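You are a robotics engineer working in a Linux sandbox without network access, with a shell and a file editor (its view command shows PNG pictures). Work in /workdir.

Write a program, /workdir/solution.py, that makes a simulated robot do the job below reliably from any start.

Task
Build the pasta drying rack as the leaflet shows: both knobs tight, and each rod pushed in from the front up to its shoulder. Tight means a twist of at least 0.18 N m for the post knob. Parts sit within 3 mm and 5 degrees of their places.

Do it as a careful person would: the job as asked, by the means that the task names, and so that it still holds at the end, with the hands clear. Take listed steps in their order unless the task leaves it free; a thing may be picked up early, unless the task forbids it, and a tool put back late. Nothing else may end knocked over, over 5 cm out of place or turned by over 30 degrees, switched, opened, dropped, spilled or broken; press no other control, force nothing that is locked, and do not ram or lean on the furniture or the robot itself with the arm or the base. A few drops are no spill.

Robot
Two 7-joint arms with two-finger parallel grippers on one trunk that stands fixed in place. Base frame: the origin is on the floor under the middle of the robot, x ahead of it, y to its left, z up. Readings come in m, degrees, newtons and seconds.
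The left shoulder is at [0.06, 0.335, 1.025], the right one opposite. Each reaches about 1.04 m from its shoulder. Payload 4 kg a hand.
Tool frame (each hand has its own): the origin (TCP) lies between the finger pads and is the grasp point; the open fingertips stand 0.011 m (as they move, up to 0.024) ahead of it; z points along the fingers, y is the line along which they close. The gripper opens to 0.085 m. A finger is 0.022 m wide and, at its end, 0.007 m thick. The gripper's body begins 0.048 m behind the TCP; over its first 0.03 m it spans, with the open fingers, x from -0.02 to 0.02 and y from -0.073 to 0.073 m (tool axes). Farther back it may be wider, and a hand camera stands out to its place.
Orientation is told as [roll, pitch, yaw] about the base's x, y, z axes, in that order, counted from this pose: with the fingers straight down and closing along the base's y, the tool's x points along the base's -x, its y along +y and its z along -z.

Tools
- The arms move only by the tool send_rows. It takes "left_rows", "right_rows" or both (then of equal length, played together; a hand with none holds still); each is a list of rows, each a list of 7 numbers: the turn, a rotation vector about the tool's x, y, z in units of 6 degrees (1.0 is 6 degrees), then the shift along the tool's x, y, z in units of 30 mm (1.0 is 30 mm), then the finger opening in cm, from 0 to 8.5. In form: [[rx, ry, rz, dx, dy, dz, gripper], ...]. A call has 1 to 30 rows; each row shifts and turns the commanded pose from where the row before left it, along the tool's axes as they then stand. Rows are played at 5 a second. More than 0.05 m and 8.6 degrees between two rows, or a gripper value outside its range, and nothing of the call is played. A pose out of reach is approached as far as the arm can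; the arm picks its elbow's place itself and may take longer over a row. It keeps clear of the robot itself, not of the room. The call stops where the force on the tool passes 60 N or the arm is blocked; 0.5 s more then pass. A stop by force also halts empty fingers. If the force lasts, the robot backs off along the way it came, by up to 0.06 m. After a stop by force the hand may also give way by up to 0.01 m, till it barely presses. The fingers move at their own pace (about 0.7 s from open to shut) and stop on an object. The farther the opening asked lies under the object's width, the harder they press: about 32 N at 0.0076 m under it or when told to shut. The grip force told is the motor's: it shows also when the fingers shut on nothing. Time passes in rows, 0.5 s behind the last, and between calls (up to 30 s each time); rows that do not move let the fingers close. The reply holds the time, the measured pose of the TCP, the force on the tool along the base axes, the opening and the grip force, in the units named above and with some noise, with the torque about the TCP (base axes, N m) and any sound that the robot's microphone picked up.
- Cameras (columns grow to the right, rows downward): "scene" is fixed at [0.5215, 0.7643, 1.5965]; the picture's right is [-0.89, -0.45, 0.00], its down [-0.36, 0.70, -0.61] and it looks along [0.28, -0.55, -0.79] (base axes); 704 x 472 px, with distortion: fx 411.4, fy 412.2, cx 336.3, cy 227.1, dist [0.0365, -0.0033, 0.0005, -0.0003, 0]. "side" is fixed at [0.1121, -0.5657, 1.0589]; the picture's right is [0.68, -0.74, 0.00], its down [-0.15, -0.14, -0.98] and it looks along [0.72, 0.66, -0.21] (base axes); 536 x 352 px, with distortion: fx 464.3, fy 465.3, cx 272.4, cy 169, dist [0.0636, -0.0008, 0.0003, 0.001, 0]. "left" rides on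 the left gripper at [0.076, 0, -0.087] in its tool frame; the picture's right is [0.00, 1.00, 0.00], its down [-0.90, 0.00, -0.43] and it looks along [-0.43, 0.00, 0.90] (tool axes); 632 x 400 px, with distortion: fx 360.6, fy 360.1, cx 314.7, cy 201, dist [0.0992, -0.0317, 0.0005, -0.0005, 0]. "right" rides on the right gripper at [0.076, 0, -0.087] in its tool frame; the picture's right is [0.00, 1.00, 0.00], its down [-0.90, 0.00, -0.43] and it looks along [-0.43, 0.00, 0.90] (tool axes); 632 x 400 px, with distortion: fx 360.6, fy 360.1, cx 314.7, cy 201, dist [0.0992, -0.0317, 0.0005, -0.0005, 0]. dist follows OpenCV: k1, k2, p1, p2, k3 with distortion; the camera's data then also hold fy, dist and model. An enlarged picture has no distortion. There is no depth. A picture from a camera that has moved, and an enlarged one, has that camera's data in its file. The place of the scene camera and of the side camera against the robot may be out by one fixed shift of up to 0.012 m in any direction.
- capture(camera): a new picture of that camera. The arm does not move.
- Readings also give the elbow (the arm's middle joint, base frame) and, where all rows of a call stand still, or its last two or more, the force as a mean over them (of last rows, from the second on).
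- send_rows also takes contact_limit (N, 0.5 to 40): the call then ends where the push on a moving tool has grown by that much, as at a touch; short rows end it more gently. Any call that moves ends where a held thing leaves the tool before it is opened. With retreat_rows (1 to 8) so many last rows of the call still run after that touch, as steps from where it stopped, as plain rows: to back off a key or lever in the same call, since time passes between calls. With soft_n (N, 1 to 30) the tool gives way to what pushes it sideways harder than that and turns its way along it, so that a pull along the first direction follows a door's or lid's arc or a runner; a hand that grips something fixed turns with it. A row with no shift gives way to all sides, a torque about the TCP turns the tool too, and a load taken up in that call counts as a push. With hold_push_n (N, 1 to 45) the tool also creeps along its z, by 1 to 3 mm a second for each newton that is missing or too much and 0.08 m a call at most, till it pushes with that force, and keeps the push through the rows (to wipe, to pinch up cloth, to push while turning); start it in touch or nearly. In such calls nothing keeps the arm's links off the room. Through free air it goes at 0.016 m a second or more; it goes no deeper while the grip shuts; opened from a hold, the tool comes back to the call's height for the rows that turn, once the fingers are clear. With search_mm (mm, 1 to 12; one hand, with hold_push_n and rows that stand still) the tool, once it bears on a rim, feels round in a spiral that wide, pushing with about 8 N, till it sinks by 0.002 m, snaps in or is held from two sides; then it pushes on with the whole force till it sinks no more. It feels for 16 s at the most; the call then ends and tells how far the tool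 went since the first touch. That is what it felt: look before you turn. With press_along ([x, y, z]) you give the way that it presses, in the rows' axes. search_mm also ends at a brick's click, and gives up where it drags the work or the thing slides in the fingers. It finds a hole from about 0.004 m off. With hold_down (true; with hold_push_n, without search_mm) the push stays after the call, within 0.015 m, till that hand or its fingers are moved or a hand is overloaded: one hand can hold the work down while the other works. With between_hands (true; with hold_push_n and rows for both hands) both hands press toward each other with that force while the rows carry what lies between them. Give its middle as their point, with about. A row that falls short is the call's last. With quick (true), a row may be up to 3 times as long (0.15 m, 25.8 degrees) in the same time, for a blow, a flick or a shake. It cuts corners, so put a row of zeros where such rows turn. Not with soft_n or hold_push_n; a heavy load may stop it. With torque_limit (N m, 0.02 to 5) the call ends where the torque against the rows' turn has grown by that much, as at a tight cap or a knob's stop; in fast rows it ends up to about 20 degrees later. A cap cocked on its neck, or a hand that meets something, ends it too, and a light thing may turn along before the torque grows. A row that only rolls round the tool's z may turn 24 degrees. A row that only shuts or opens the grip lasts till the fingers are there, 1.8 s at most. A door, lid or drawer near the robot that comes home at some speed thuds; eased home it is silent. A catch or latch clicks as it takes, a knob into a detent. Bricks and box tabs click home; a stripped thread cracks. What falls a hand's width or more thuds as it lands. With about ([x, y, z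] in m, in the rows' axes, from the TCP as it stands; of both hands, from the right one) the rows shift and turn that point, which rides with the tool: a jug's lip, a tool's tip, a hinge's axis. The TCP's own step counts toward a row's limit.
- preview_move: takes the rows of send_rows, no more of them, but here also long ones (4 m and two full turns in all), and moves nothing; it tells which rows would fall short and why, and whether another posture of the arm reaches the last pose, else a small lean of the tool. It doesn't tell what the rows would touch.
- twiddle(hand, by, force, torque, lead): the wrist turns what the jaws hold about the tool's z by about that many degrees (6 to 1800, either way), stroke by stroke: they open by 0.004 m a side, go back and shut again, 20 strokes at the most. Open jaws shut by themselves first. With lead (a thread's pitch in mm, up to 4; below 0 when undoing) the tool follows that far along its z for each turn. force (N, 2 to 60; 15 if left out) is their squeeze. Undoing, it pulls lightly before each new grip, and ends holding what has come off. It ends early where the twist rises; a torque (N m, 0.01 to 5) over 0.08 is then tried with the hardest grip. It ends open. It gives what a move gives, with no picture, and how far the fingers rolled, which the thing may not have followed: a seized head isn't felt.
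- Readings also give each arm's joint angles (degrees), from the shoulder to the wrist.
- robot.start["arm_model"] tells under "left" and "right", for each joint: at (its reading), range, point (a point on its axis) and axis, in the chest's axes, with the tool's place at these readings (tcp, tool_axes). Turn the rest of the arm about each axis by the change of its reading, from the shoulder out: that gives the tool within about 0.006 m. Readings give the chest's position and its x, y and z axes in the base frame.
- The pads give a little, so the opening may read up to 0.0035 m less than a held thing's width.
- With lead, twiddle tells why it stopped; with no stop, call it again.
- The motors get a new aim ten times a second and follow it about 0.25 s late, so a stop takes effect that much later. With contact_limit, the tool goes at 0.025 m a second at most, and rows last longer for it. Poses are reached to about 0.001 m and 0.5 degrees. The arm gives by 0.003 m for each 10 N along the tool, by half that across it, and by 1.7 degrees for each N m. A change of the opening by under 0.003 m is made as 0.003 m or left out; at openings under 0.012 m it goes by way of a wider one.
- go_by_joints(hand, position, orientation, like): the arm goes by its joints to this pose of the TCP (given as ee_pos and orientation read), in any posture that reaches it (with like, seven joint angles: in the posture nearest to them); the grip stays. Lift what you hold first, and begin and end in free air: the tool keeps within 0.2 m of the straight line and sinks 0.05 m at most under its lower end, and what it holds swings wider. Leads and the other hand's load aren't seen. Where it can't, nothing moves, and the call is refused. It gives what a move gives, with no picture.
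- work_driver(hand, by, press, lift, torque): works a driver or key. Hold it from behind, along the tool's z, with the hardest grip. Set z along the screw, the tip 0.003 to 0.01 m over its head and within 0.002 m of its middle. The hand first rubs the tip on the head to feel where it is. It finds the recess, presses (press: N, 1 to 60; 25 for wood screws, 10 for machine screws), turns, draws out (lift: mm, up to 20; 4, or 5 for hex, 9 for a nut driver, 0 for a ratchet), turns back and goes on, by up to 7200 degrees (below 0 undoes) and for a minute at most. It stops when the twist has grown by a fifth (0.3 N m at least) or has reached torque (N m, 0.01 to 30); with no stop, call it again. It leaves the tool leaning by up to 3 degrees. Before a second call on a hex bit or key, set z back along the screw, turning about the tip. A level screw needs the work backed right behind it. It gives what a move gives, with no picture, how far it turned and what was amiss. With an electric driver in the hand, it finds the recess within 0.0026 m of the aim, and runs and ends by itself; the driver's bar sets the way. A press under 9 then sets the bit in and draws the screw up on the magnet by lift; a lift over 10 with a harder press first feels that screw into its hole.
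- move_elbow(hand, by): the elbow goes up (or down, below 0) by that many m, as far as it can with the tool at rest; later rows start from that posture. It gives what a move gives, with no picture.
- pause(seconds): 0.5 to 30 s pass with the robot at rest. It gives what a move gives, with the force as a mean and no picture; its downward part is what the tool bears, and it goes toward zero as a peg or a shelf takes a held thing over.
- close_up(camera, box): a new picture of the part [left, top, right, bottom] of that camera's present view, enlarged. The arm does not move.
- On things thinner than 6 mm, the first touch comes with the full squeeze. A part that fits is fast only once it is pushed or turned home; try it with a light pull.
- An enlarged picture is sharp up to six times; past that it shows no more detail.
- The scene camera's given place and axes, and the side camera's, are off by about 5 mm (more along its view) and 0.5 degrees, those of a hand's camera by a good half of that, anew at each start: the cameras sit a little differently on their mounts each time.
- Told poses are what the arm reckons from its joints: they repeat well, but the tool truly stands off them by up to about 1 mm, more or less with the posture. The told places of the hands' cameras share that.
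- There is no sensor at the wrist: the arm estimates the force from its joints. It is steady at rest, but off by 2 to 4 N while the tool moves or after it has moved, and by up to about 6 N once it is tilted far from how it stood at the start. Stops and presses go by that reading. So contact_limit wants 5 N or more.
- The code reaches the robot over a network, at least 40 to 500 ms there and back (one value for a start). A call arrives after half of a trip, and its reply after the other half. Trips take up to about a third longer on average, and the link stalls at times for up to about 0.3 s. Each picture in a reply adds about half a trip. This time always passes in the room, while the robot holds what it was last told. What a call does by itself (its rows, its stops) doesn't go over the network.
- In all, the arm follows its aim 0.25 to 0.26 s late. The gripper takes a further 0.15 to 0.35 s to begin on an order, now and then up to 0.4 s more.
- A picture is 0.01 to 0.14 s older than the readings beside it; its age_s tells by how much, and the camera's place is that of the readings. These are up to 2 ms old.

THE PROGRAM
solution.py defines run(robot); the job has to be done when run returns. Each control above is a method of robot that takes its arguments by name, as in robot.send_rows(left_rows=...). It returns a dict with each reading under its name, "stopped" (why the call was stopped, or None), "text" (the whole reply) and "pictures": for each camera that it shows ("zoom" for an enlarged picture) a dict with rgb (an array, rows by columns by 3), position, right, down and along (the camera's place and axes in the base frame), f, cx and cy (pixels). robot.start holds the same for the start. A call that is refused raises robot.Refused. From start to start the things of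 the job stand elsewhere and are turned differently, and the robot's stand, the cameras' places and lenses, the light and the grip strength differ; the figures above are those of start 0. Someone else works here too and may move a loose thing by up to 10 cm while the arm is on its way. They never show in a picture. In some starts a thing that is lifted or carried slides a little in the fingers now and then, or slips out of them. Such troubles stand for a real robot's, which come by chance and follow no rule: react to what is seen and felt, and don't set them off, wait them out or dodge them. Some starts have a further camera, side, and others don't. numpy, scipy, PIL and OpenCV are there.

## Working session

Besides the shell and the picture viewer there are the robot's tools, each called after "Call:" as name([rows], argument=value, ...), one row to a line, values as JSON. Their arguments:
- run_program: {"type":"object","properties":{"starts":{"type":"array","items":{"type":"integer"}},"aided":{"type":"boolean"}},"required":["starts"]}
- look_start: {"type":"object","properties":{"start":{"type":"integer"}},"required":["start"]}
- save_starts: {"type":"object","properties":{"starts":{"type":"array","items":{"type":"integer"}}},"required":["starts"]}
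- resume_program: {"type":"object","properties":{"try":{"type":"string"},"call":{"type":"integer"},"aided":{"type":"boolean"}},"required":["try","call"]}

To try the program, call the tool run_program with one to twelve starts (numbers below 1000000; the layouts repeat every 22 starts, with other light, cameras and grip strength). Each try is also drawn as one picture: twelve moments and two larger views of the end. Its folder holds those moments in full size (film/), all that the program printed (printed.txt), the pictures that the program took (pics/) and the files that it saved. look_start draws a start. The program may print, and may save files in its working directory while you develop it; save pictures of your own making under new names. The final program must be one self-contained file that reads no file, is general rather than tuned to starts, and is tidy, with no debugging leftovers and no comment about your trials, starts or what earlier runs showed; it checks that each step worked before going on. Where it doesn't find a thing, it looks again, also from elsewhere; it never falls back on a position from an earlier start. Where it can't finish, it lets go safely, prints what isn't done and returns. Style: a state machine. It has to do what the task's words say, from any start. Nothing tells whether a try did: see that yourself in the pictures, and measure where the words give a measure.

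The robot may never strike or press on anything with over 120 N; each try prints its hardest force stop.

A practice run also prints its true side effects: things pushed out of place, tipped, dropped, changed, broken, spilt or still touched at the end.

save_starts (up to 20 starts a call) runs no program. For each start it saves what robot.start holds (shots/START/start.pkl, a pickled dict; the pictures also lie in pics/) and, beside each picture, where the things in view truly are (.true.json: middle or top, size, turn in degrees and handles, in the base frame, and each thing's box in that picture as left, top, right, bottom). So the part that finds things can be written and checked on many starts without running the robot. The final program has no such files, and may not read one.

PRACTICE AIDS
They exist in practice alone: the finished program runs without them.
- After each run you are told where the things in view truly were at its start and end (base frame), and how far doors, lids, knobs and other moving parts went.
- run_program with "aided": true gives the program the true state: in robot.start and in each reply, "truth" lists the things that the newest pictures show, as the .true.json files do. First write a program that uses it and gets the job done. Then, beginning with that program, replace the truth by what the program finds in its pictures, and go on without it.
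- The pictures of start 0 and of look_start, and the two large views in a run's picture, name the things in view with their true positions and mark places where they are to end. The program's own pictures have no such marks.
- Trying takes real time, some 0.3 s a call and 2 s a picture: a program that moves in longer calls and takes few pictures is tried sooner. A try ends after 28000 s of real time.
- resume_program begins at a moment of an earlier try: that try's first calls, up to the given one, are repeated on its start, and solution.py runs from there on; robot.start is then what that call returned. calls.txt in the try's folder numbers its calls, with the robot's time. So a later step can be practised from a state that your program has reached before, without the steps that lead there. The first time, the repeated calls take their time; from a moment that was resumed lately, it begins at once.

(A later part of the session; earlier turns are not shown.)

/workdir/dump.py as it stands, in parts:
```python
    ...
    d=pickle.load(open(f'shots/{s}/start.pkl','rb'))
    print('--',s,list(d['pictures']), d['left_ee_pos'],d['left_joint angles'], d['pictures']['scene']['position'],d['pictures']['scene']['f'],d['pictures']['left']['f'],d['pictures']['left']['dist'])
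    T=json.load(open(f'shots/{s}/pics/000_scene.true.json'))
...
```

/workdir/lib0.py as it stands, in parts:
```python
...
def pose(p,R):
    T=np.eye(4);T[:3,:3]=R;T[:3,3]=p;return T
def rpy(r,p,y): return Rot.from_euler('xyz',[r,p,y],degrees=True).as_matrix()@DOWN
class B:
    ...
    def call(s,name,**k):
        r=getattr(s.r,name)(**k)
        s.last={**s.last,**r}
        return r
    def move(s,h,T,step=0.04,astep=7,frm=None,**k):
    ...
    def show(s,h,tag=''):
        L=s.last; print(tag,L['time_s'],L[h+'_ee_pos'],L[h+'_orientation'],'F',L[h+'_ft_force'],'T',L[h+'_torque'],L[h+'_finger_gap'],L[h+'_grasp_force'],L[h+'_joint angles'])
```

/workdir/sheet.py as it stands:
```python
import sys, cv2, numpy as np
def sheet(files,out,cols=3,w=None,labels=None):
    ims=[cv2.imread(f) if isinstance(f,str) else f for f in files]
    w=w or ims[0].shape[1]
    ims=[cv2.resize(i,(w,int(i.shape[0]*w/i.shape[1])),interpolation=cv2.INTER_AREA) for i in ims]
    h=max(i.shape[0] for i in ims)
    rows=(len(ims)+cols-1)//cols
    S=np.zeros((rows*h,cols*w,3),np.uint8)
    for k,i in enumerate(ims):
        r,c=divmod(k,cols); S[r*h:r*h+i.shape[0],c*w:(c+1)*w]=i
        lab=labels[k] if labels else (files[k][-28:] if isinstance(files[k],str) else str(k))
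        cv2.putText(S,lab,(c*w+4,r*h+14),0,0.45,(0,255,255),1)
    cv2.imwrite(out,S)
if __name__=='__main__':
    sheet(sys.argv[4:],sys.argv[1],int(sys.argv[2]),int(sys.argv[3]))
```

View /workdir/v/a.png

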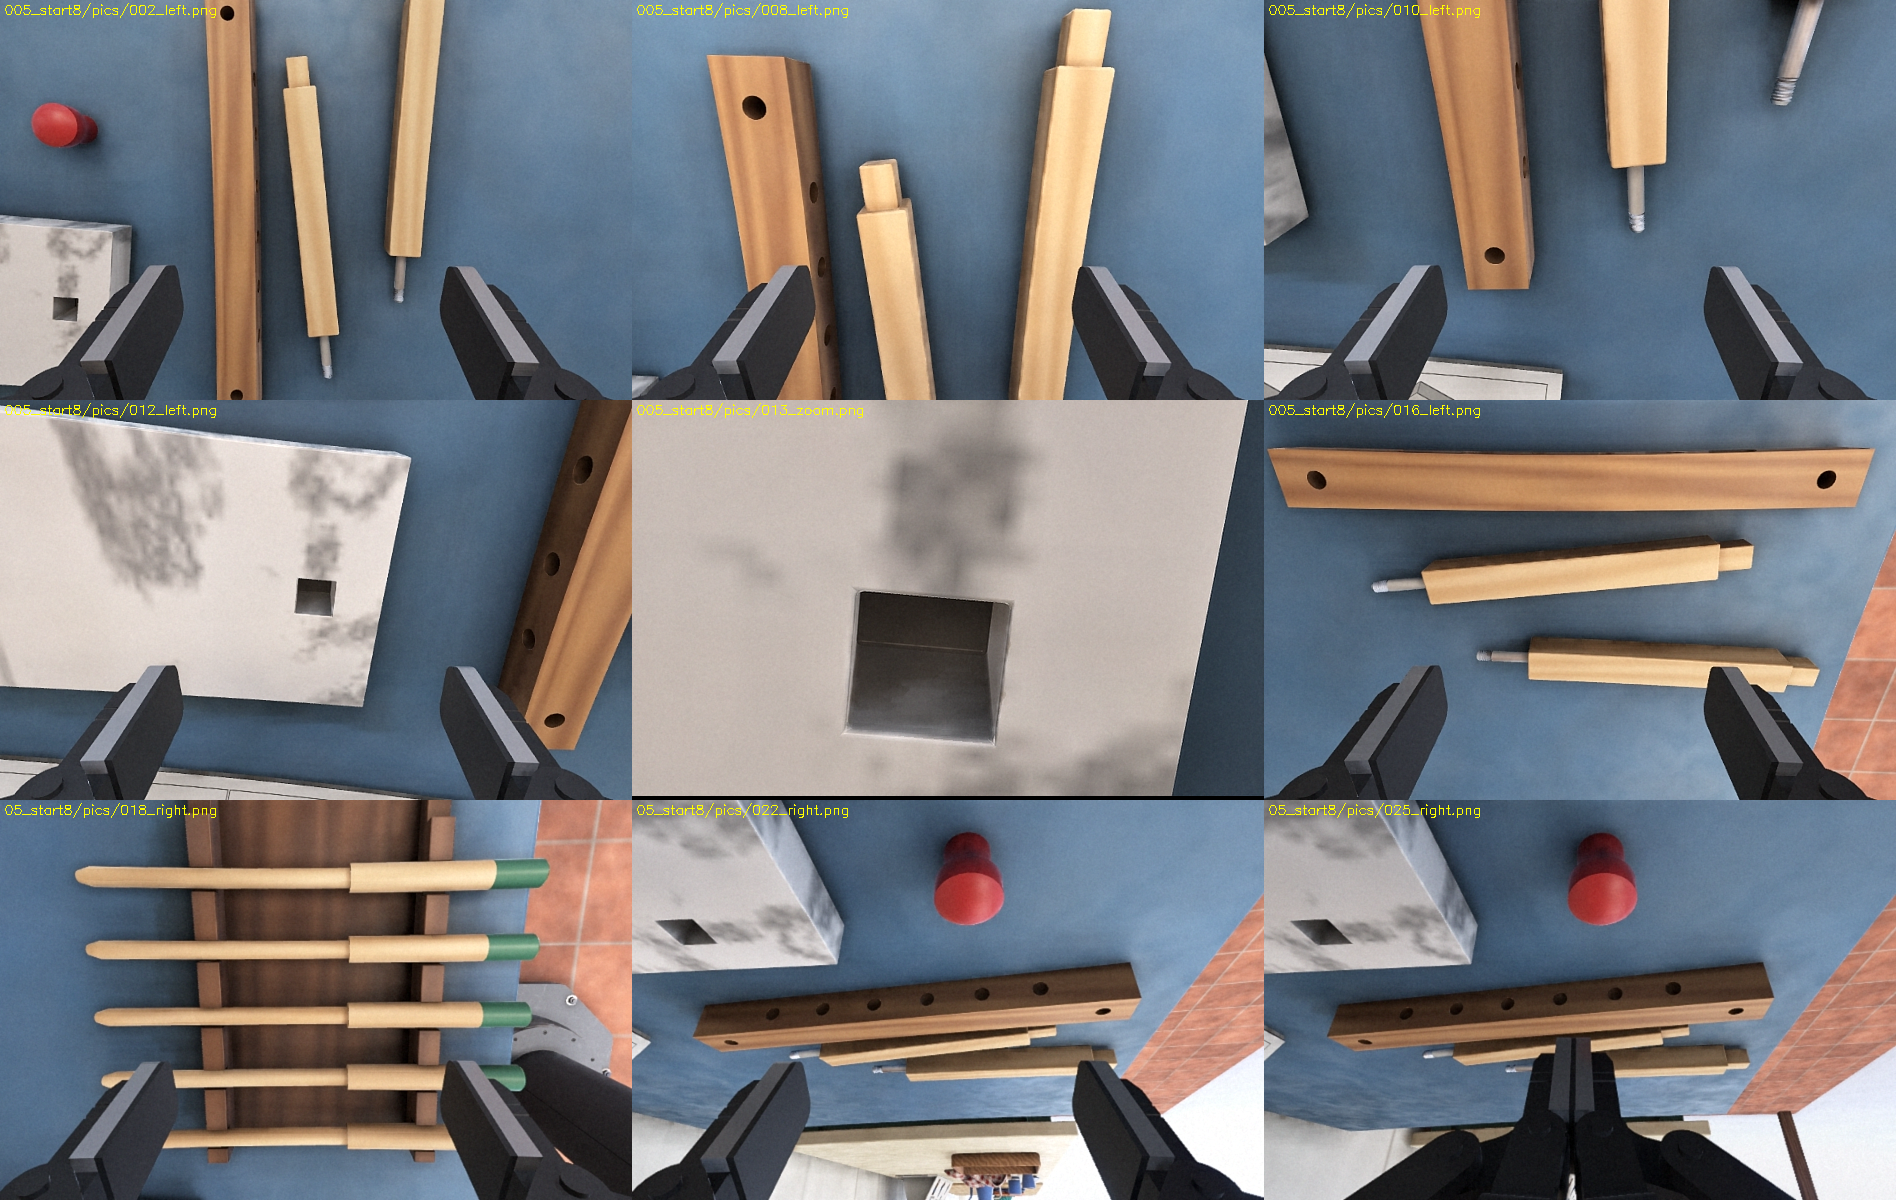

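```bash
cd /workdir; cat > cam0.py <<'E'
import json, cv2, numpy as np
class Cam:
    def __init__(s,f):
        d=json.load(open(f[:-4]+'.json')); s.d=d; s.im=cv2.imread(f)
        s.p=np.array(d['position']); s.R=np.array([d['right'],d['down'],d['along']]).T
        s.K=np.array([[d['f'],0,d['cx']],[0,d.get('fy',d['f']),d['cy']],[0,0,1]]); s.D=np.array(d.get('dist',[0]*5),float)
    def proj(s,P):
        Q=(P-s.p)@s.R; x=Q[...,0]/Q[...,2]; y=Q[...,1]/Q[...,2]; r=x*x+y*y; k1,k2,p1,p2,k3=s.D
        g=1+k1*r+k2*r*r
        return np.stack([s.K[0,0]*(x*g+2*p1*x*y+p2*(r+2*x*x))+s.K[0,2],s.K[1,1]*(y*g+p1*(r+2*y*y)+2*p2*x*y)+s.K[1,2]],-1)
    def ortho(s,o,u,v,ur,vr,res=0.0002,grid=0.01):
        a=np.arange(ur[0],ur[1],res); b=np.arange(vr[0],vr[1],res)
        P=np.array(o)+a[None,:,None]*np.array(u)+b[:,None,None]*np.array(v)
        m=s.proj(P).astype(np.float32); I=cv2.remap(s.im,m[...,0],m[...,1],cv2.INTER_CUBIC)
        for g in np.arange(np.ceil(ur[0]/grid),ur[1]/grid):
            x=int(round((g*grid-ur[0])/res)); cv2.line(I,(x,0),(x,12),(0,255,255)); I[::6,min(x,I.shape[1]-1)]=(0,0,0); cv2.putText(I,str(int(round(g*grid*1000))),(x+2,12),0,0.35,(0,255,255))
        for g in np.arange(np.ceil(vr[0]/grid),vr[1]/grid):
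            y=int(round((g*grid-vr[0])/res)); I[min(y,I.shape[0]-1),::6]=(0,0,0); cv2.putText(I,str(int(round(g*grid*1000))),(0,y-2),0,0.35,(0,255,255))
        return I
def dirv(a): a=np.radians(a); return np.array([np.cos(a),np.sin(a),0])
E
cat > m.py <<'E'
from cam0 import *
d='runs/005_start8/pics/'
A=Cam(d+'002_left.png').ortho([0.622,0.309,0.764],dirv(6),dirv(96),(-.17,.17),(-.02,.02))
A2=Cam(d+'002_left.png').ortho([0.622,0.309,0.752],dirv(6),dirv(96),(-.17,.17),(-.02,.02))
B=Cam(d+'016_left.png').ortho([0.612,0.251,0.768],dirv(0),dirv(90),(-.17,.17),(-.025,.025))
C=Cam(d+'018_right.png').ortho([0.525,-0.306,0.764],dirv(0),dirv(90),(-.17,.17),(-.05,.02))
D=Cam(d+'022_right.png').ortho([0.612,0.236,0.754],dirv(0),[0,0,-1],(-.17,.17),(-.02,.02))
E=Cam(d+'013_zoom.png').ortho(np.array([0.67,-0.011,0.77])+0.14*dirv(85),dirv(85),dirv(175),(-.017,.034),(-.017,.017),0.0001,0.005)
F=Cam(d+'010_left.png').ortho([0.622,0.309,0.752],dirv(6),dirv(96),(.075,.135),(-.017,.017),0.0001,0.005)
G=Cam(d+'008_left.png').ortho([0.612,0.251,0.768],dirv(0),dirv(90),(-.17,-.111),(-.017,.017),0.0001,0.005)
R=np.hstack([E[:340],F[:340],G[:340]])[:,:1700]
cv2.imwrite('v/a.png',np.vstack([x[:,:1700] for x in (A,A2,B,C,D,R)]))
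E
python3 m.py
```

```text
(no output)
```

View /workdir/v/a.png

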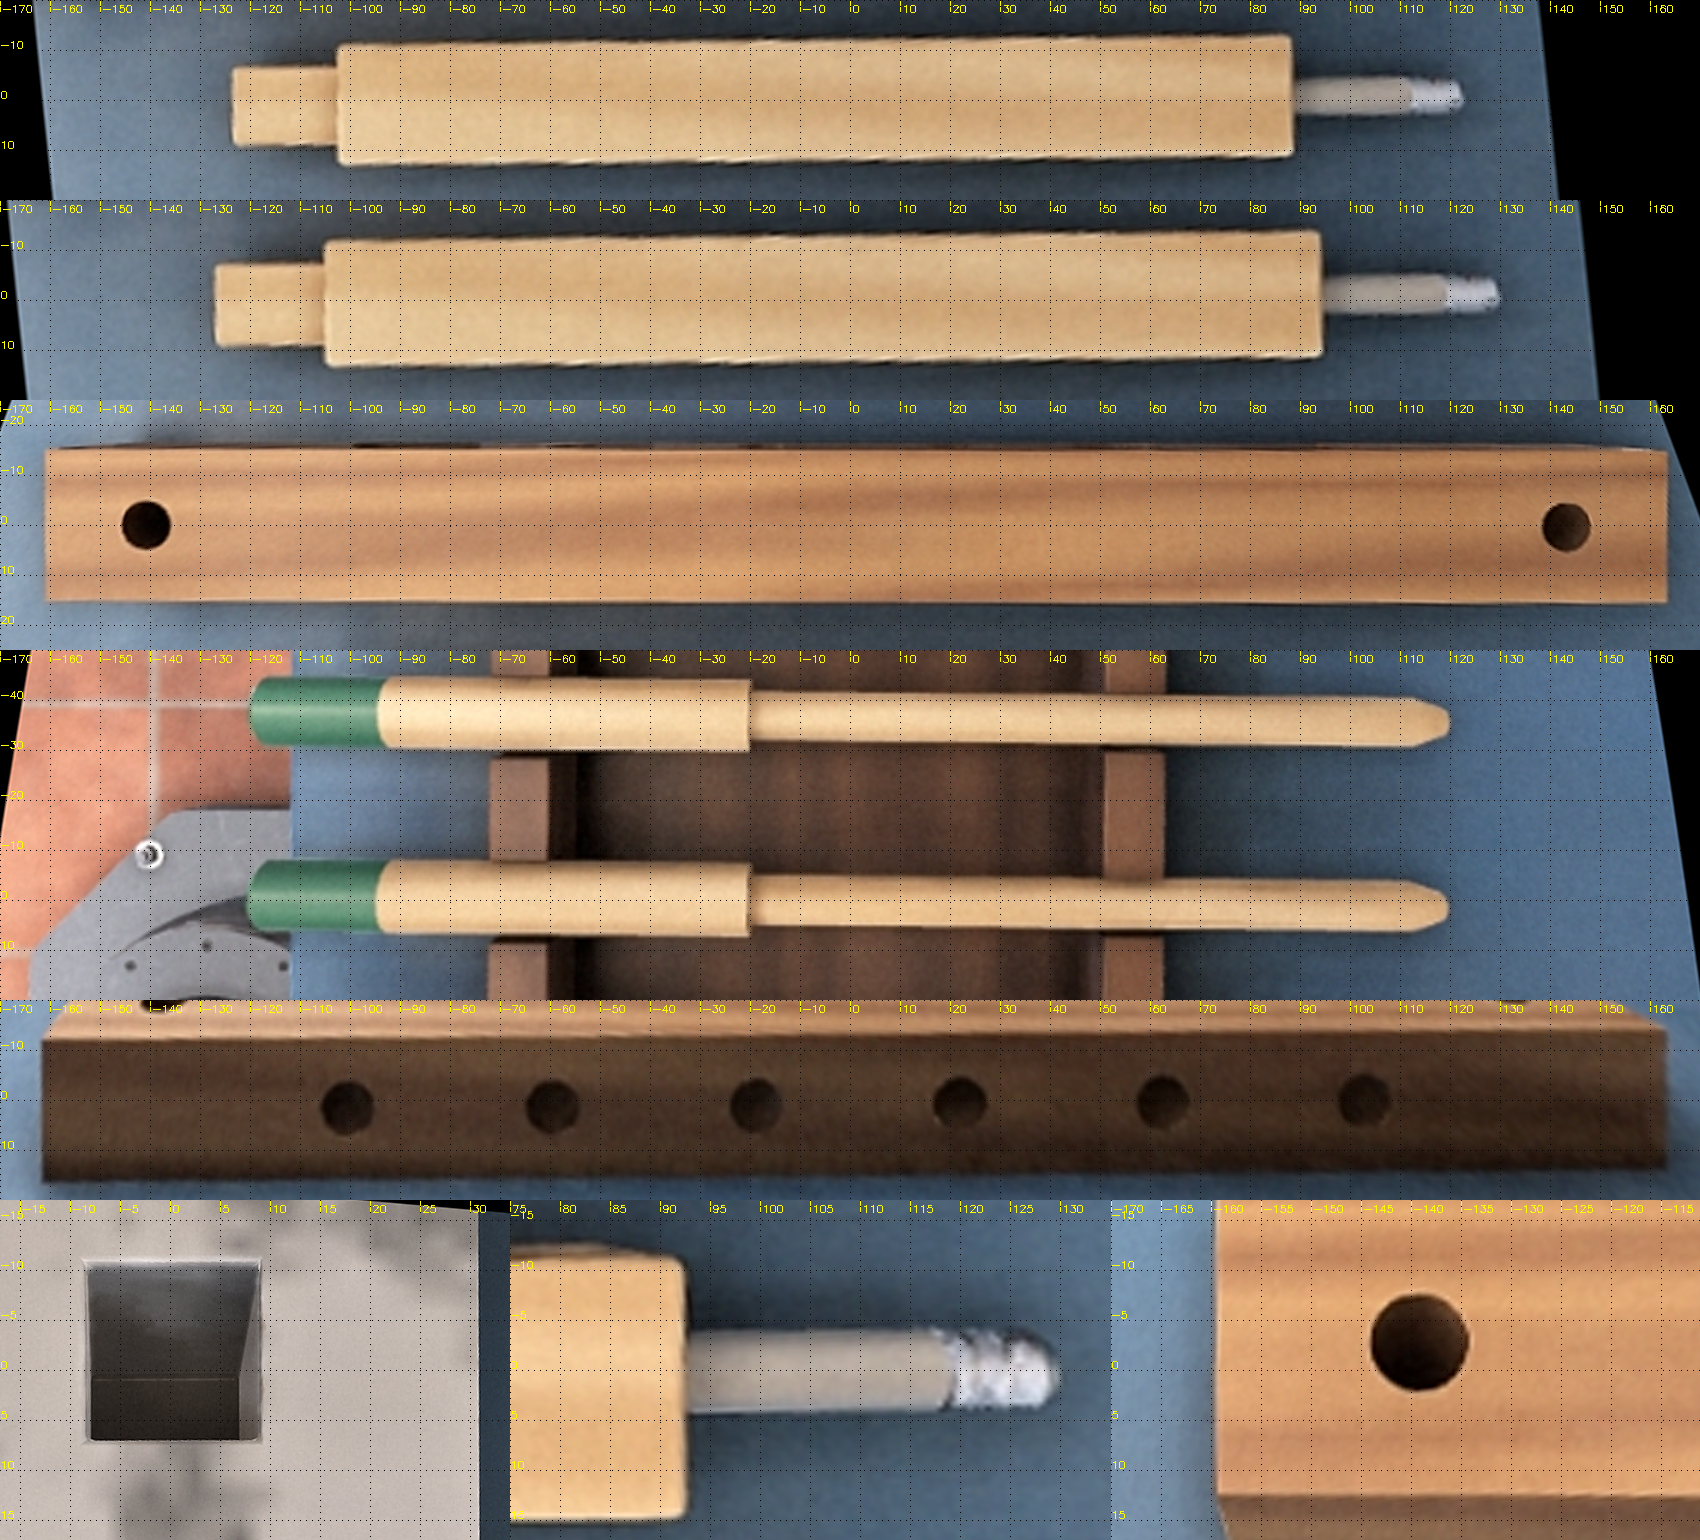

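```bash
cd /workdir; cat >> lib0.py <<'E'
def dirv(a): a=np.radians(a); return np.array([np.cos(a),np.sin(a),0])
UP=np.array([0,0,1.])
def aim(heading,tilt):
    h=dirv(heading);t=np.radians(tilt)
    z=h*np.sin(t)-UP*np.cos(t); x=h*np.cos(t)+UP*np.sin(t)
    return np.array([x,np.cross(z,x),z]).T
def extra(r):
    return [l for l in r['text'].split('\n') if not l.startswith(('left_','right_','chest','time_s'))]
def zoom(robot,cam,P,half=60):
    p=robot.start['pictures'][cam] if cam in robot.start['pictures'] else robot.capture(camera=cam)['pictures'][cam]
    q=np.array(P)-p['position']; z=q@p['along']; u=p['cx']+p['f']*(q@p['right'])/z; v=p['cy']+p['f']*(q@p['down'])/z
    H,W=p['rgb'].shape[:2]
    return robot.close_up(camera=cam,box=[int(max(0,u-half)),int(max(0,v-half*.66)),int(min(W,u+half)),int(min(H,v+half*.66))])
def truth(r,*names):
    for t in r['truth']:
        if any(n in t['name'] for n in names): print('   ',{k:v for k,v in t.items() if k!='size'})
E
cat lib0.py > solution.py; cat >> solution.py <<'E'
def run(robot):
    b=B(robot);L='left'
    r=b.move(L,pose([0.55,0.38,0.95],aim(-90,0)));b.show(L)
    b.grip[L]=4.2
    g=np.array([0.559,0.384,0.752])+0.0*dirv(-3)
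    R=aim(-3,-20)
    off=-0.014*R[:,2]
    r=b.move(L,pose(g+off+0.08*UP,R));b.show(L);print(g+off+0.08*UP)
    for d in [0,0,0.0003,0.0003,0.0003,-0.0003,-0.0003,-0.0003]:
        b.call('send_rows',left_rows=[[0,0,0,0,d/0.03,0,4.2]]);print(d,b.last['left_ee_pos'],b.last['left_orientation'])
    r=b.move(L,pose(g+off,R),step=0.01);b.show(L)
    b.g(L,0);b.show(L,'shut')
    robot.capture(camera=L); zoom(robot,'scene',g)
    b.move(L,pose(g+off+0.2*UP,R));b.show(L)
    s=np.array([0.67,-0.011,0.77])+0.14*dirv(85)
    R2=aim(-5,70); top=s+UP*(0.1255)-0.014*R2[:,2]
    b.move(L,pose(top+UP*0.05,R2));b.show(L)
    b.move(L,pose(top+UP*0.004,R2),step=0.01);b.show(L);print(top)
    b.move(L,pose(top+UP*0.003,R2),step=0.01);b.show(L)
    truth(zoom(robot,'scene',s),'post','foot'); robot.capture(camera=L); robot.capture(camera='scene');robot.capture(camera='side')
    r=b.move(L,pose(top-UP*0.024,R2),step=0.002,contact_limit=6);b.show(L);print(extra(r))
    r=b.call('send_rows',left_rows=[[0]*7]*3,hold_push_n=20,search_mm=4,press_along=list(R2.T@-UP));b.show(L);print(extra(r))
    truth(zoom(robot,'scene',s),'post','foot')
    b.g(L,5);b.show(L,'open')
    truth(zoom(robot,'scene',s),'post','foot')
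    b.g(L,0);b.show(L,'shut')
    for i in range(5):
        T=b.T(L);T[0,3]-=0.006
        b.move(L,T,step=0.003);b.show(L,'drag')
    truth(zoom(robot,'scene',s),'post','foot')
    for i in range(4):
        T=b.T(L);T[1,3]-=0.006
        b.move(L,T,step=0.003);b.show(L,'drag')
    truth(zoom(robot,'scene',s),'post','foot')
    b.g(L,5);b.show(L,'open')
    truth(zoom(robot,'scene',s),'post','foot')
E
```

```text
(no output)
```

Call:
run_program(starts=[8], aided=true)

```text
start 8: the program ran to its end; ended at 64 s after 41 calls; force stops 0; side effects: pr post1 is still touched; picture: runs/006_start8/film.png
truly, at the start (base frame, m): pasta rack foot middle [0.67, -0.011, 0.755], turned -95.0 degrees; rack post middle [0.622, 0.309, 0.752], turned -84.0 degrees; rack post middle [0.559, 0.384, 0.752], turned -93.0 degrees; cross beam middle [0.612, 0.251, 0.754], turned 0.0 degrees; drying rod middle [0.524, -0.234, 0.764], turned -90.0 degrees; drying rod middle [0.525, -0.27, 0.764], turned -90.0 degrees; drying rod middle [0.525, -0.306, 0.764], turned -90.0 degrees; drying rod middle [0.525, -0.342, 0.764], turned -90.0 degrees; drying rod middle [0.525, -0.378, 0.764], turned -90.0 degrees; drying rod middle [0.594, -0.526, 0.747], turned 140.0 degrees; post knob middle [0.549, 0.13, 0.757], turned -117.0 degrees; post knob middle [0.51, 0.029, 0.757], turned 5.0 degrees; rod rest middle [0.52, -0.323, 0.752], turned -90.0 degrees; leaflet middle [0.921, 0.059, 0.873], turned -99.0 degrees
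truly, at the end (base frame, m): pasta rack foot middle [0.66, -0.01, 0.755], turned -91.0 degrees; rack post middle [0.622, 0.309, 0.752], turned -84.0 degrees; rack post middle [0.657, 0.124, 0.874], turned -91.0 degrees; cross beam middle [0.612, 0.251, 0.754], turned 0.0 degrees; drying rod middle [0.524, -0.234, 0.764], turned -90.0 degrees; drying rod middle [0.525, -0.27, 0.764], turned -90.0 degrees; drying rod middle [0.525, -0.306, 0.764], turned -90.0 degrees; drying rod middle [0.525, -0.342, 0.764], turned -90.0 degrees; drying rod middle [0.525, -0.378, 0.764], turned -90.0 degrees; drying rod middle [0.594, -0.526, 0.747], turned 140.0 degrees; post knob middle [0.549, 0.13, 0.757], turned -117.0 degrees; post knob middle [0.51, 0.029, 0.757], turned 5.0 degrees; rod rest middle [0.52, -0.323, 0.752], turned -90.0 degrees; leaflet middle [0.921, 0.059, 0.873], turned -99.0 degrees
 -23.9, -59.8, -17.5]
    {'name': 'pasta rack foot', 'centre': [0.661, -0.008, 0.755], 'yaw': -92.0, 'tilt': 0, 'foot_top_z': [0.74, 0.77]}
    {'name': 'rack post', 'centre': [0.622, 0.309, 0.752], 'yaw': -84.0, 'tilt': 90, 'foot_top_z': [0.74, 0.764]}
    {'name': 'rack post', 'centre': [0.659, 0.13, 0.874], 'yaw': -92.0, 'tilt': 3, 'foot_top_z': [0.748, 1.0]}
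    {'name': 'post knob', 'centre': [0.549, 0.13, 0.757], 'yaw': -117.0, 'tilt': 0, 'foot_top_z': [0.74, 0.775]}
    {'name': 'post knob', 'centre': [0.51, 0.029, 0.757], 'yaw': 5.0, 'tilt': 0, 'foot_top_z': [0.74, 0.775]}
drag 58.7 [0.6457, 0.1308, 0.8768] [-2.3, 71.3, 174.6] F [12.7, 10.5, 6.5] T [0.5, -0.07, 0.13] 0.0244 24.9 [50.3, 53.4, 25.0, 126.3, -24.8, -59.1, -16.8]
drag 60.0 [0.6455, 0.1283, 0.8773] [-4.6, 71.3, 172.7] F [13.3, 13.6, 7.3] T [0.8, -0.31, 0.2] 0.0244 25.0 [51.2, 53.5, 25.3, 125.9, -26.1, -58.3, -15.8]
drag 61.2 [0.6453, 0.1271, 0.8771] [-5.3, 71.3, 172.2] F [11.0, 19.1, 8.0] T [0.82, -0.29, 0.05] 0.0247 25.3 [51.6, 53.6, 25.4, 125.6, -26.9, -58.0, -15.4]
drag 62.5 [0.6434, 0.1251, 0.877] [-5.0, 71.2, 172.9] F [6.5, 23.1, 7.6] T [0.72, -0.39, 0.28] 0.0247 25.4 [52.3, 53.4, 25.4, 125.4, -28.1, -57.2, -15.0]
    {'name': 'pasta rack foot', 'centre': [0.66, -0.009, 0.755], 'yaw': -91.0, 'tilt': 0, 'foot_top_z': [0.74, 0.77]}
    {'name': 'rack post', 'centre': [0.622, 0.309, 0.752], 'yaw': -84.0, 'tilt': 90, 'foot_top_z': [0.74, 0.764]}
    {'name': 'rack post', 'centre': [0.657, 0.124, 0.874], 'yaw': -91.0, 'tilt': 4, 'foot_top_z': [0.748, 1.001]}
    {'name': 'post knob', 'centre': [0.549, 0.13, 0.757], 'yaw': -117.0, 'tilt': 0, 'foot_top_z': [0.74, 0.775]}
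    {'name': 'post knob', 'centre': [0.51, 0.029, 0.757], 'yaw': 5.0, 'tilt': 0, 'foot_top_z': [0.74, 0.775]}
open 64.1 [0.6401, 0.1123, 0.8739] [-1.9, 70.4, 174.3] F [3.3, 11.7, 5.2] T [0.27, -0.03, -0.25] 0.0515 5.0 [52.1, 53.0, 24.4, 125.4, -26.5, -57.1, -15.7]
    {'name': 'pasta rack foot', 'centre': [0.66, -0.01, 0.755], 'yaw': -91.0, 'tilt': 0, 'foot_top_z': [0.74, 0.77]}
    {'name': 'rack post', 'centre': [0.622, 0.309, 0.752], 'yaw': -84.0, 'tilt': 90, 'foot_top_z': [0.74, 0.764]}
    {'name': 'rack post', 'centre': [0.657, 0.124, 0.874], 'yaw': -91.0, 'tilt': 4, 'foot_top_z': [0.748, 1.001]}
    {'name': 'post knob', 'centre': [0.549, 0.13, 0.757], 'yaw': -117.0, 'tilt': 0, 'foot_top_z': [0.74, 0.775]}
    {'name': 'post knob', 'centre': [0.51, 0.029, 0.757], 'yaw': 5.0, 'tilt': 0, 'foot_top_z': [0.74, 0.775]}
```

```bash
cd /workdir; d=$(ls -d runs/* | tail -1); cut -c1-260 $d/printed.txt | sed 's/ \[[^[]*\]$//' ; python3 sheet.py v/a.png 3 560 $(ls $d/pics/*.png | grep -v 000_ | head -9)
```

```text
 3.2 [0.5504, 0.3797, 0.95] [0.2, 0.0, 90.0] F [-0.3, 0.3, -1.0] T [-0.01, -0.2, 0.0] 0.0853 0.0
 6.6 [0.5639, 0.384, 0.8451] [-0.2, -19.6, 177.1] F [2.0, 0.0, -0.1] T [-0.04, 0.21, 0.07] 0.0424 0.0
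[0.56378172 0.3837494  0.8451557 ]
0 [0.5638, 0.3841, 0.8455]
0 [0.5638, 0.384, 0.8455]
0.0003 [0.5644, 0.3833, 0.8454]
0.0003 [0.5642, 0.3836, 0.8455]
0.0003 [0.5643, 0.3836, 0.8455]
-0.0003 [0.5643, 0.3836, 0.8455]
-0.0003 [0.5643, 0.3836, 0.8455]
-0.0003 [0.5643, 0.3836, 0.8455]
 16.0 [0.5635, 0.3845, 0.765] [0.2, -20.0, 177.0] F [-0.2, 0.2, -1.2] T [-0.12, 0.08, 0.15] 0.0424 0.0
shut 17.9 [0.564, 0.384, 0.7666] [0.1, -19.9, 177.0] F [-0.6, 2.2, 0.7] T [-0.3, 0.23, 0.31] 0.0239 24.9
 20.1 [0.5638, 0.3838, 0.9643] [0.1, -20.0, 177.0] F [0.9, -1.0, -3.7] T [0.1, 0.2, 0.1] 0.0239 24.8
 23.4 [0.6685, 0.1305, 0.9493] [0.0, 69.9, 175.1] F [-0.4, 2.1, 1.3] T [-0.06, 0.14, -0.22] 0.0239 24.6
 25.1 [0.6696, 0.1292, 0.9041] [0.2, 69.8, 175.2] F [1.5, 2.8, 1.9] T [0.0, 0.2, -0.27] 0.0239 25.2
[0.66909617 0.12961385 0.90028828]
 25.9 [0.669, 0.1299, 0.9035] [0.2, 69.8, 175.2] F [1.1, 2.3, 2.7] T [0.03, 0.24, -0.19] 0.0239 24.8
    {'name': 'pasta rack foot', 'centre': [0.67, -0.011, 0.755], 'yaw': -95.0, 'tilt': 0, 'foot_top_z': [0.74, 0.77]}
    {'name': 'rack post', 'centre': [0.622, 0.309, 0.752], 'yaw': -84.0, 'tilt': 90, 'foot_top_z': [0.74, 0.764]}
    {'name': 'rack post', 'centre': [0.683, 0.128, 0.898], 'yaw': -95.0, 'tilt': 0, 'foot_top_z': [0.772, 1.024]}
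    {'name': 'post knob', 'centre': [0.549, 0.13, 0.757], 'yaw': -117.0, 'tilt': 0, 'foot_top_z': [0.74, 0.775]}
    {'name': 'post knob', 'centre': [0.51, 0.029, 0.757], 'yaw': 5.0, 'tilt': 0, 'foot_top_z': [0.74, 0.775]}
 30.2 [0.6693, 0.1291, 0.8788] [-0.3, 70.5, 174.8] F [-0.8, 2.5, 5.1] T [0.18, 0.18, -0.03] 0.0239 24.9
["left joints allow a turn about the tool's z of:
 47.3 [0.6693, 0.1292, 0.8764] [-0.4, 71.2, 175.8] F [2.0, 4.8, 8.9] T [0.05, -0.11, -0.26] 0.0239 25.2
["left joints allow a turn about the tool's z of: [260.0, -300.0]", 'the left tool went since the first touch:
    {'name': 'pasta rack foot', 'centre': [0.67, -0.011, 0.755], 'yaw': -95.0, 'tilt': 0, 'foot_top_z': [0.74, 0.77]}
    {'name': 'rack post', 'centre': [0.622, 0.309, 0.752], 'yaw': -84.0, 'tilt': 90, 'foot_top_z': [0.74, 0.764]}
    {'name': 'rack post', 'centre': [0.683, 0.128, 0.874], 'yaw': -94.0, 'tilt': 1, 'foot_top_z': [0.748, 0.999]}
    {'name': 'post knob', 'centre': [0.549, 0.13, 0.757], 'yaw': -117.0, 'tilt': 0, 'foot_top_z': [0.74, 0.775]}
    {'name': 'post knob', 'centre': [0.51, 0.029, 0.757], 'yaw': 5.0, 'tilt': 0, 'foot_top_z': [0.74, 0.775]}
open 49.2 [0.6694, 0.1291, 0.8764] [-0.5, 71.2, 175.5] F [1.4, 2.5, 1.8] T [-0.08, 0.25, -0.31] 0.0504 0.0
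    {'name': 'pasta rack foot', 'centre': [0.67, -0.011, 0.755], 'yaw': -95.0, 'tilt': 0, 'foot_top_z': [0.74, 0.77]}
    {'name': 'rack post', 'centre': [0.622, 0.309, 0.752], 'yaw': -84.0, 'tilt': 90, 'foot_top_z': [0.74, 0.764]}
    {'name': 'rack post', 'centre': [0.682, 0.128, 0.874], 'yaw': -94.0, 'tilt': 0, 'foot_top_z': [0.748, 0.999]}
    {'name': 'post knob', 'centre': [0.549, 0.13, 0.757], 'yaw': -117.0, 'tilt': 0, 'foot_top_z': [0.74, 0.775]}
    {'name': 'post knob', 'centre': [0.51, 0.029, 0.757], 'yaw': 5.0, 'tilt': 0, 'foot_top_z': [0.74, 0.775]}
shut 50.9 [0.6694, 0.1292, 0.8765] [-0.6, 71.2, 175.5] F [1.2, 2.7, 2.2] T [-0.06, 0.24, -0.3] 0.0239 24.6
drag 52.1 [0.6644, 0.1293, 0.8769] [-0.5, 72.0, 174.9] F [5.1, 3.6, 10.4] T [0.24, -0.26, -0.13] 0.0239 24.7
drag 53.4 [0.6634, 0.129, 0.8769] [-0.7, 72.0, 174.4] F [15.6, 2.8, 8.0] T [0.31, -0.22, -0.22] 0.0239 25.3
drag 54.6 [0.6584, 0.13, 0.8769] [-0.8, 71.9, 174.9] F [15.4, 3.1, 6.9] T [0.27, -0.32, 0.11] 0.0239 25.6
drag 56.0 [0.6516, 0.131, 0.8769] [-1.1, 71.6, 175.1] F [13.4, 4.3, 5.5] T [0.29, -0.29, 0.12] 0.0239 24.8
drag 57.2 [0.6459, 0.1317, 0.8769] [-1.2, 71.4, 175.4] F [14.3, 5.1, 5.5] T [0.35, -0.25, 0.25] 0.0244 25.0
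    {'name': 'pasta rack foot', 'centre': [0.661, -0.008, 0.755], 'yaw': -92.0, 'tilt': 0, 'foot_top_z': [0.74, 0.77]}
    {'name': 'rack post', 'centre': [0.622, 0.309, 0.752], 'yaw': -84.0, 'tilt': 90, 'foot_top_z': [0.74, 0.764]}
    {'name': 'rack post', 'centre': [0.659, 0.13, 0.874], 'yaw': -92.0, 'tilt': 3, 'foot_top_z': [0.748, 1.0]}
    {'name': 'post knob', 'centre': [0.549, 0.13, 0.757], 'yaw': -117.0, 'tilt': 0, 'foot_top_z': [0.74, 0.775]}
    {'name': 'post knob', 'centre': [0.51, 0.029, 0.757], 'yaw': 5.0, 'tilt': 0, 'foot_top_z': [0.74, 0.775]}
drag 58.7 [0.6457, 0.1308, 0.8768] [-2.3, 71.3, 174.6] F [12.7, 10.5, 6.5] T [0.5, -0.07, 0.13] 0.0244 24.9
drag 60.0 [0.6455, 0.1283, 0.8773] [-4.6, 71.3, 172.7] F [13.3, 13.6, 7.3] T [0.8, -0.31, 0.2] 0.0244 25.0
drag 61.2 [0.6453, 0.1271, 0.8771] [-5.3, 71.3, 172.2] F [11.0, 19.1, 8.0] T [0.82, -0.29, 0.05] 0.0247 25.3
drag 62.5 [0.6434, 0.1251, 0.877] [-5.0, 71.2, 172.9] F [6.5, 23.1, 7.6] T [0.72, -0.39, 0.28] 0.0247 25.4
    {'name': 'pasta rack foot', 'centre': [0.66, -0.009, 0.755], 'yaw': -91.0, 'tilt': 0, 'foot_top_z': [0.74, 0.77]}
    {'name': 'rack post', 'centre': [0.622, 0.309, 0.752], 'yaw': -84.0, 'tilt': 90, 'foot_top_z': [0.74, 0.764]}
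    {'name': 'rack post', 'centre': [0.657, 0.124, 0.874], 'yaw': -91.0, 'tilt': 4, 'foot_top_z': [0.748, 1.001]}
    {'name': 'post knob', 'centre': [0.549, 0.13, 0.757], 'yaw': -117.0, 'tilt': 0, 'foot_top_z': [0.74, 0.775]}
    {'name': 'post knob', 'centre': [0.51, 0.029, 0.757], 'yaw': 5.0, 'tilt': 0, 'foot_top_z': [0.74, 0.775]}
open 64.1 [0.6401, 0.1123, 0.8739] [-1.9, 70.4, 174.3] F [3.3, 11.7, 5.2] T [0.27, -0.03, -0.25] 0.0515 5.0
    {'name': 'pasta rack foot', 'centre': [0.66, -0.01, 0.755], 'yaw': -91.0, 'tilt': 0, 'foot_top_z': [0.74, 0.77]}
    {'name': 'rack post', 'centre': [0.622, 0.309, 0.752], 'yaw': -84.0, 'tilt': 90, 'foot_top_z': [0.74, 0.764]}
    {'name': 'rack post', 'centre': [0.657, 0.124, 0.874], 'yaw': -91.0, 'tilt': 4, 'foot_top_z': [0.748, 1.001]}
    {'name': 'post knob', 'centre': [0.549, 0.13, 0.757], 'yaw': -117.0, 'tilt': 0, 'foot_top_z': [0.74, 0.775]}
    {'name': 'post knob', 'centre': [0.51, 0.029, 0.757], 'yaw': 5.0, 'tilt': 0, 'foot_top_z': [0.74, 0.775]}
```

View /workdir/v/a.png

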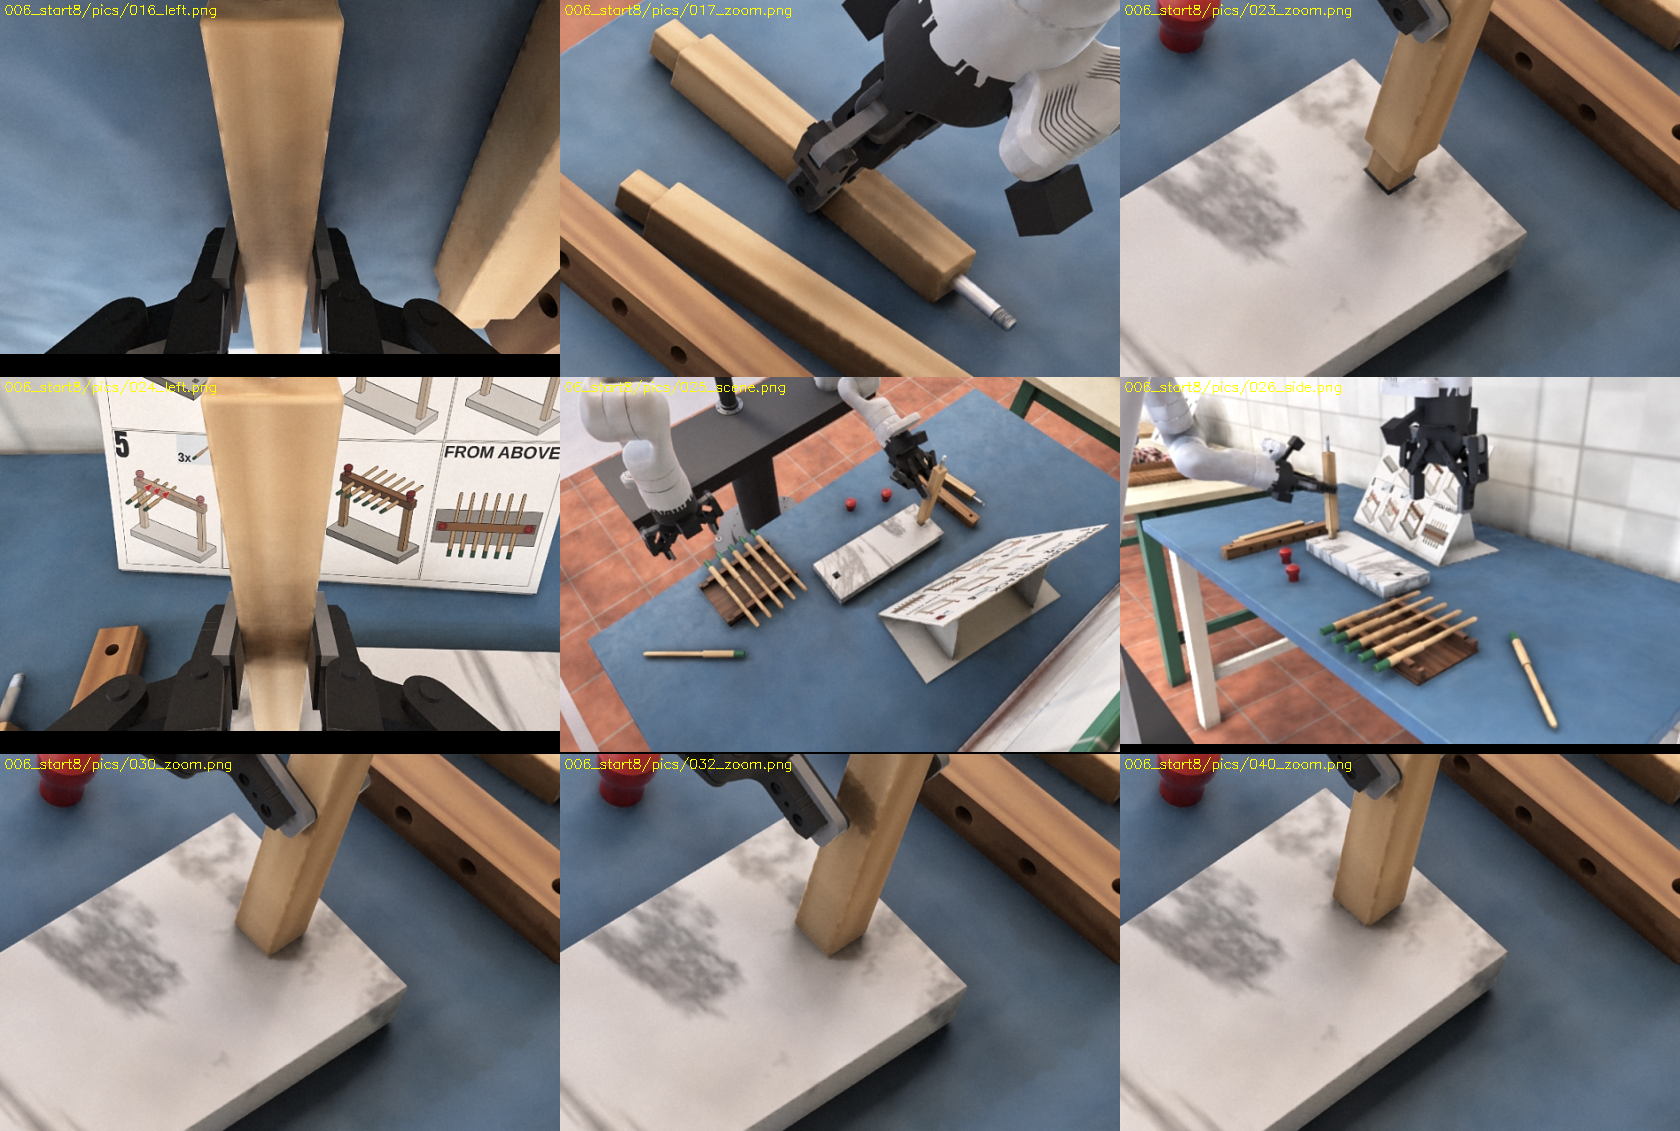

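```bash
cd /workdir; cat >> lib0.py <<'E'
import builtins
_f=open('log.txt','w')
def print(*a): builtins.print(*a,file=_f,flush=True)
def extra(r):
    return [l for l in r['text'].split('\n') if not l.startswith(('left_','right_','chest','time_s','left joints','right joints'))]
def show(s,h,tag=''):
    L=s.last; print(tag,L['time_s'],L[h+'_ee_pos'],L[h+'_orientation'],'F',L[h+'_ft_force'],'T',L[h+'_torque'],L[h+'_finger_gap'],L[h+'_grasp_force'])
B.show=show
def settle(s,h,T,n=4,tol=0.0003):
    out=[]
    for i in range(n+1):
        A=s.T(h); e=T[:3,3]-A[:3,3]; a=np.degrees(Rot.from_matrix(T[:3,:3]@A[:3,:3].T).magnitude())
        out.append(f'{np.linalg.norm(e)*1000:.1f}/{a:.2f}')
        if i==n or (np.linalg.norm(e)<tol and a<0.15): break
        s.move(h,T)
    print('settle',*out)
B.settle=settle
def tr(r,name,zmin=0.78):
    for t in r['truth']:
        if name in t['name'] and t['centre'][2]>zmin: print('   ',t['name'],t['centre'],t['yaw'],t['tilt'],{k:v for k,v in t.items() if k not in('name','centre','yaw','tilt','size','foot_top_z')})
E
cat lib0.py > solution.py; cat >> solution.py <<'E'
def run(robot):
    b=B(robot);L='left'
    b.move('right',pose([0.45,-0.5,1.05],rpy(0,0,60)))
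    r=b.move(L,pose([0.55,0.38,0.95],aim(-90,0)))
    C=np.array([0.67,-0.011,0.77])
    for g,hd,sg in (([0.559,0.384,0.752],-3,-1),([0.622,0.309,0.752],5.7,1)):
        g=np.array(g);b.grip[L]=4.2
        R=aim(hd,-20); off=-0.014*R[:,2]
        b.move(L,pose(g+off+0.1*UP,R)); b.move(L,pose(g+off,R),step=0.01); b.settle(L,pose(g+off,R))
        b.g(L,0);b.show(L,'shut')
        b.move(L,pose(g+off+0.2*UP,R))
        s=C+0.14*sg*dirv(85.1)
        R2=aim(-5,70); top=s+UP*(0.1255)-0.014*R2[:,2]
        b.move(L,pose(top+UP*0.05,R2));b.move(L,pose(top+UP*0.004,R2),step=0.01);b.settle(L,pose(top+UP*0.004,R2))
        for z in (0,-.004,-.008,-.012,-.016,-.020,-.022,-.024,-.026):
            b.call('send_rows',left_rows=[[0,0,0,*(R2.T@UP*(-0.004 if z>-.021 else -.002)/0.03),0]]+[[0]*7]*2);b.show(L,z)
            if extra(b.last):print(extra(b.last))
        b.g(L,5);b.show(L,'open')
        tr(zoom(robot,'scene',s),'post')
        b.move(L,pose(top-R2[:,2]*0.1,R2))
        b.move(L,pose([0.55,0.35,0.97],aim(0,30)))
    g=np.array([0.612,0.251,0.754]);R=aim(0,0);off=0.014*UP
    b.move(L,pose(g+off+0.1*UP,R)); b.move(L,pose(g+off,R),step=0.01); b.settle(L,pose(g+off,R))
    b.g(L,0);b.show(L,'shut')
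    b.move(L,pose(g+off+0.29*UP,R));b.show(L)
    R2=aim(-94.9,0);top=C+UP*(0.229+0.014)+off
    b.move(L,pose(top+UP*0.03,R2));b.move(L,pose(top+UP*0.004,R2),step=0.01);b.settle(L,pose(top+UP*0.004,R2));b.show(L);print(top,b.last['left_joint angles'])
    tr(zoom(robot,'scene',top,100),'')
E
```

```text
(no output)
```

Call:
run_program(starts=[8], aided=true)

```text
start 8: the program ran to its end; ended at 108 s after 71 calls; force stops 0; side effects: pr beam is still touched; picture: runs/007_start8/film.png
truly, at the start (base frame, m): pasta rack foot middle [0.67, -0.011, 0.755], turned -95.0 degrees; rack post middle [0.622, 0.309, 0.752], turned -84.0 degrees; rack post middle [0.559, 0.384, 0.752], turned -93.0 degrees; cross beam middle [0.612, 0.251, 0.754], turned 0.0 degrees; drying rod middle [0.524, -0.234, 0.764], turned -90.0 degrees; drying rod middle [0.525, -0.27, 0.764], turned -90.0 degrees; drying rod middle [0.525, -0.306, 0.764], turned -90.0 degrees; drying rod middle [0.525, -0.342, 0.764], turned -90.0 degrees; drying rod middle [0.525, -0.378, 0.764], turned -90.0 degrees; drying rod middle [0.594, -0.526, 0.747], turned 140.0 degrees; post knob middle [0.549, 0.13, 0.757], turned -117.0 degrees; post knob middle [0.51, 0.029, 0.757], turned 5.0 degrees; rod rest middle [0.52, -0.323, 0.752], turned -90.0 degrees; leaflet middle [0.921, 0.059, 0.873], turned -99.0 degrees
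truly, at the end (base frame, m): pasta rack foot middle [0.67, -0.011, 0.755], turned -95.0 degrees; rack post middle [0.682, 0.129, 0.873], turned -95.0 degrees; rack post middle [0.657, -0.151, 0.873], turned -95.0 degrees; cross beam middle [0.655, 0.052, 1.038], turned -72.0 degrees; drying rod middle [0.524, -0.234, 0.764], turned -90.0 degrees; drying rod middle [0.525, -0.27, 0.764], turned -90.0 degrees; drying rod middle [0.525, -0.306, 0.764], turned -90.0 degrees; drying rod middle [0.525, -0.342, 0.764], turned -90.0 degrees; drying rod middle [0.525, -0.378, 0.764], turned -90.0 degrees; drying rod middle [0.594, -0.526, 0.747], turned 140.0 degrees; post knob middle [0.549, 0.13, 0.757], turned -117.0 degrees; post knob middle [0.51, 0.029, 0.757], turned 5.0 degrees; leaflet middle [0.921, 0.059, 0.873], turned -99.0 degrees; rod rest middle [0.52, -0.323, 0.752], turned -90.0 degrees
```

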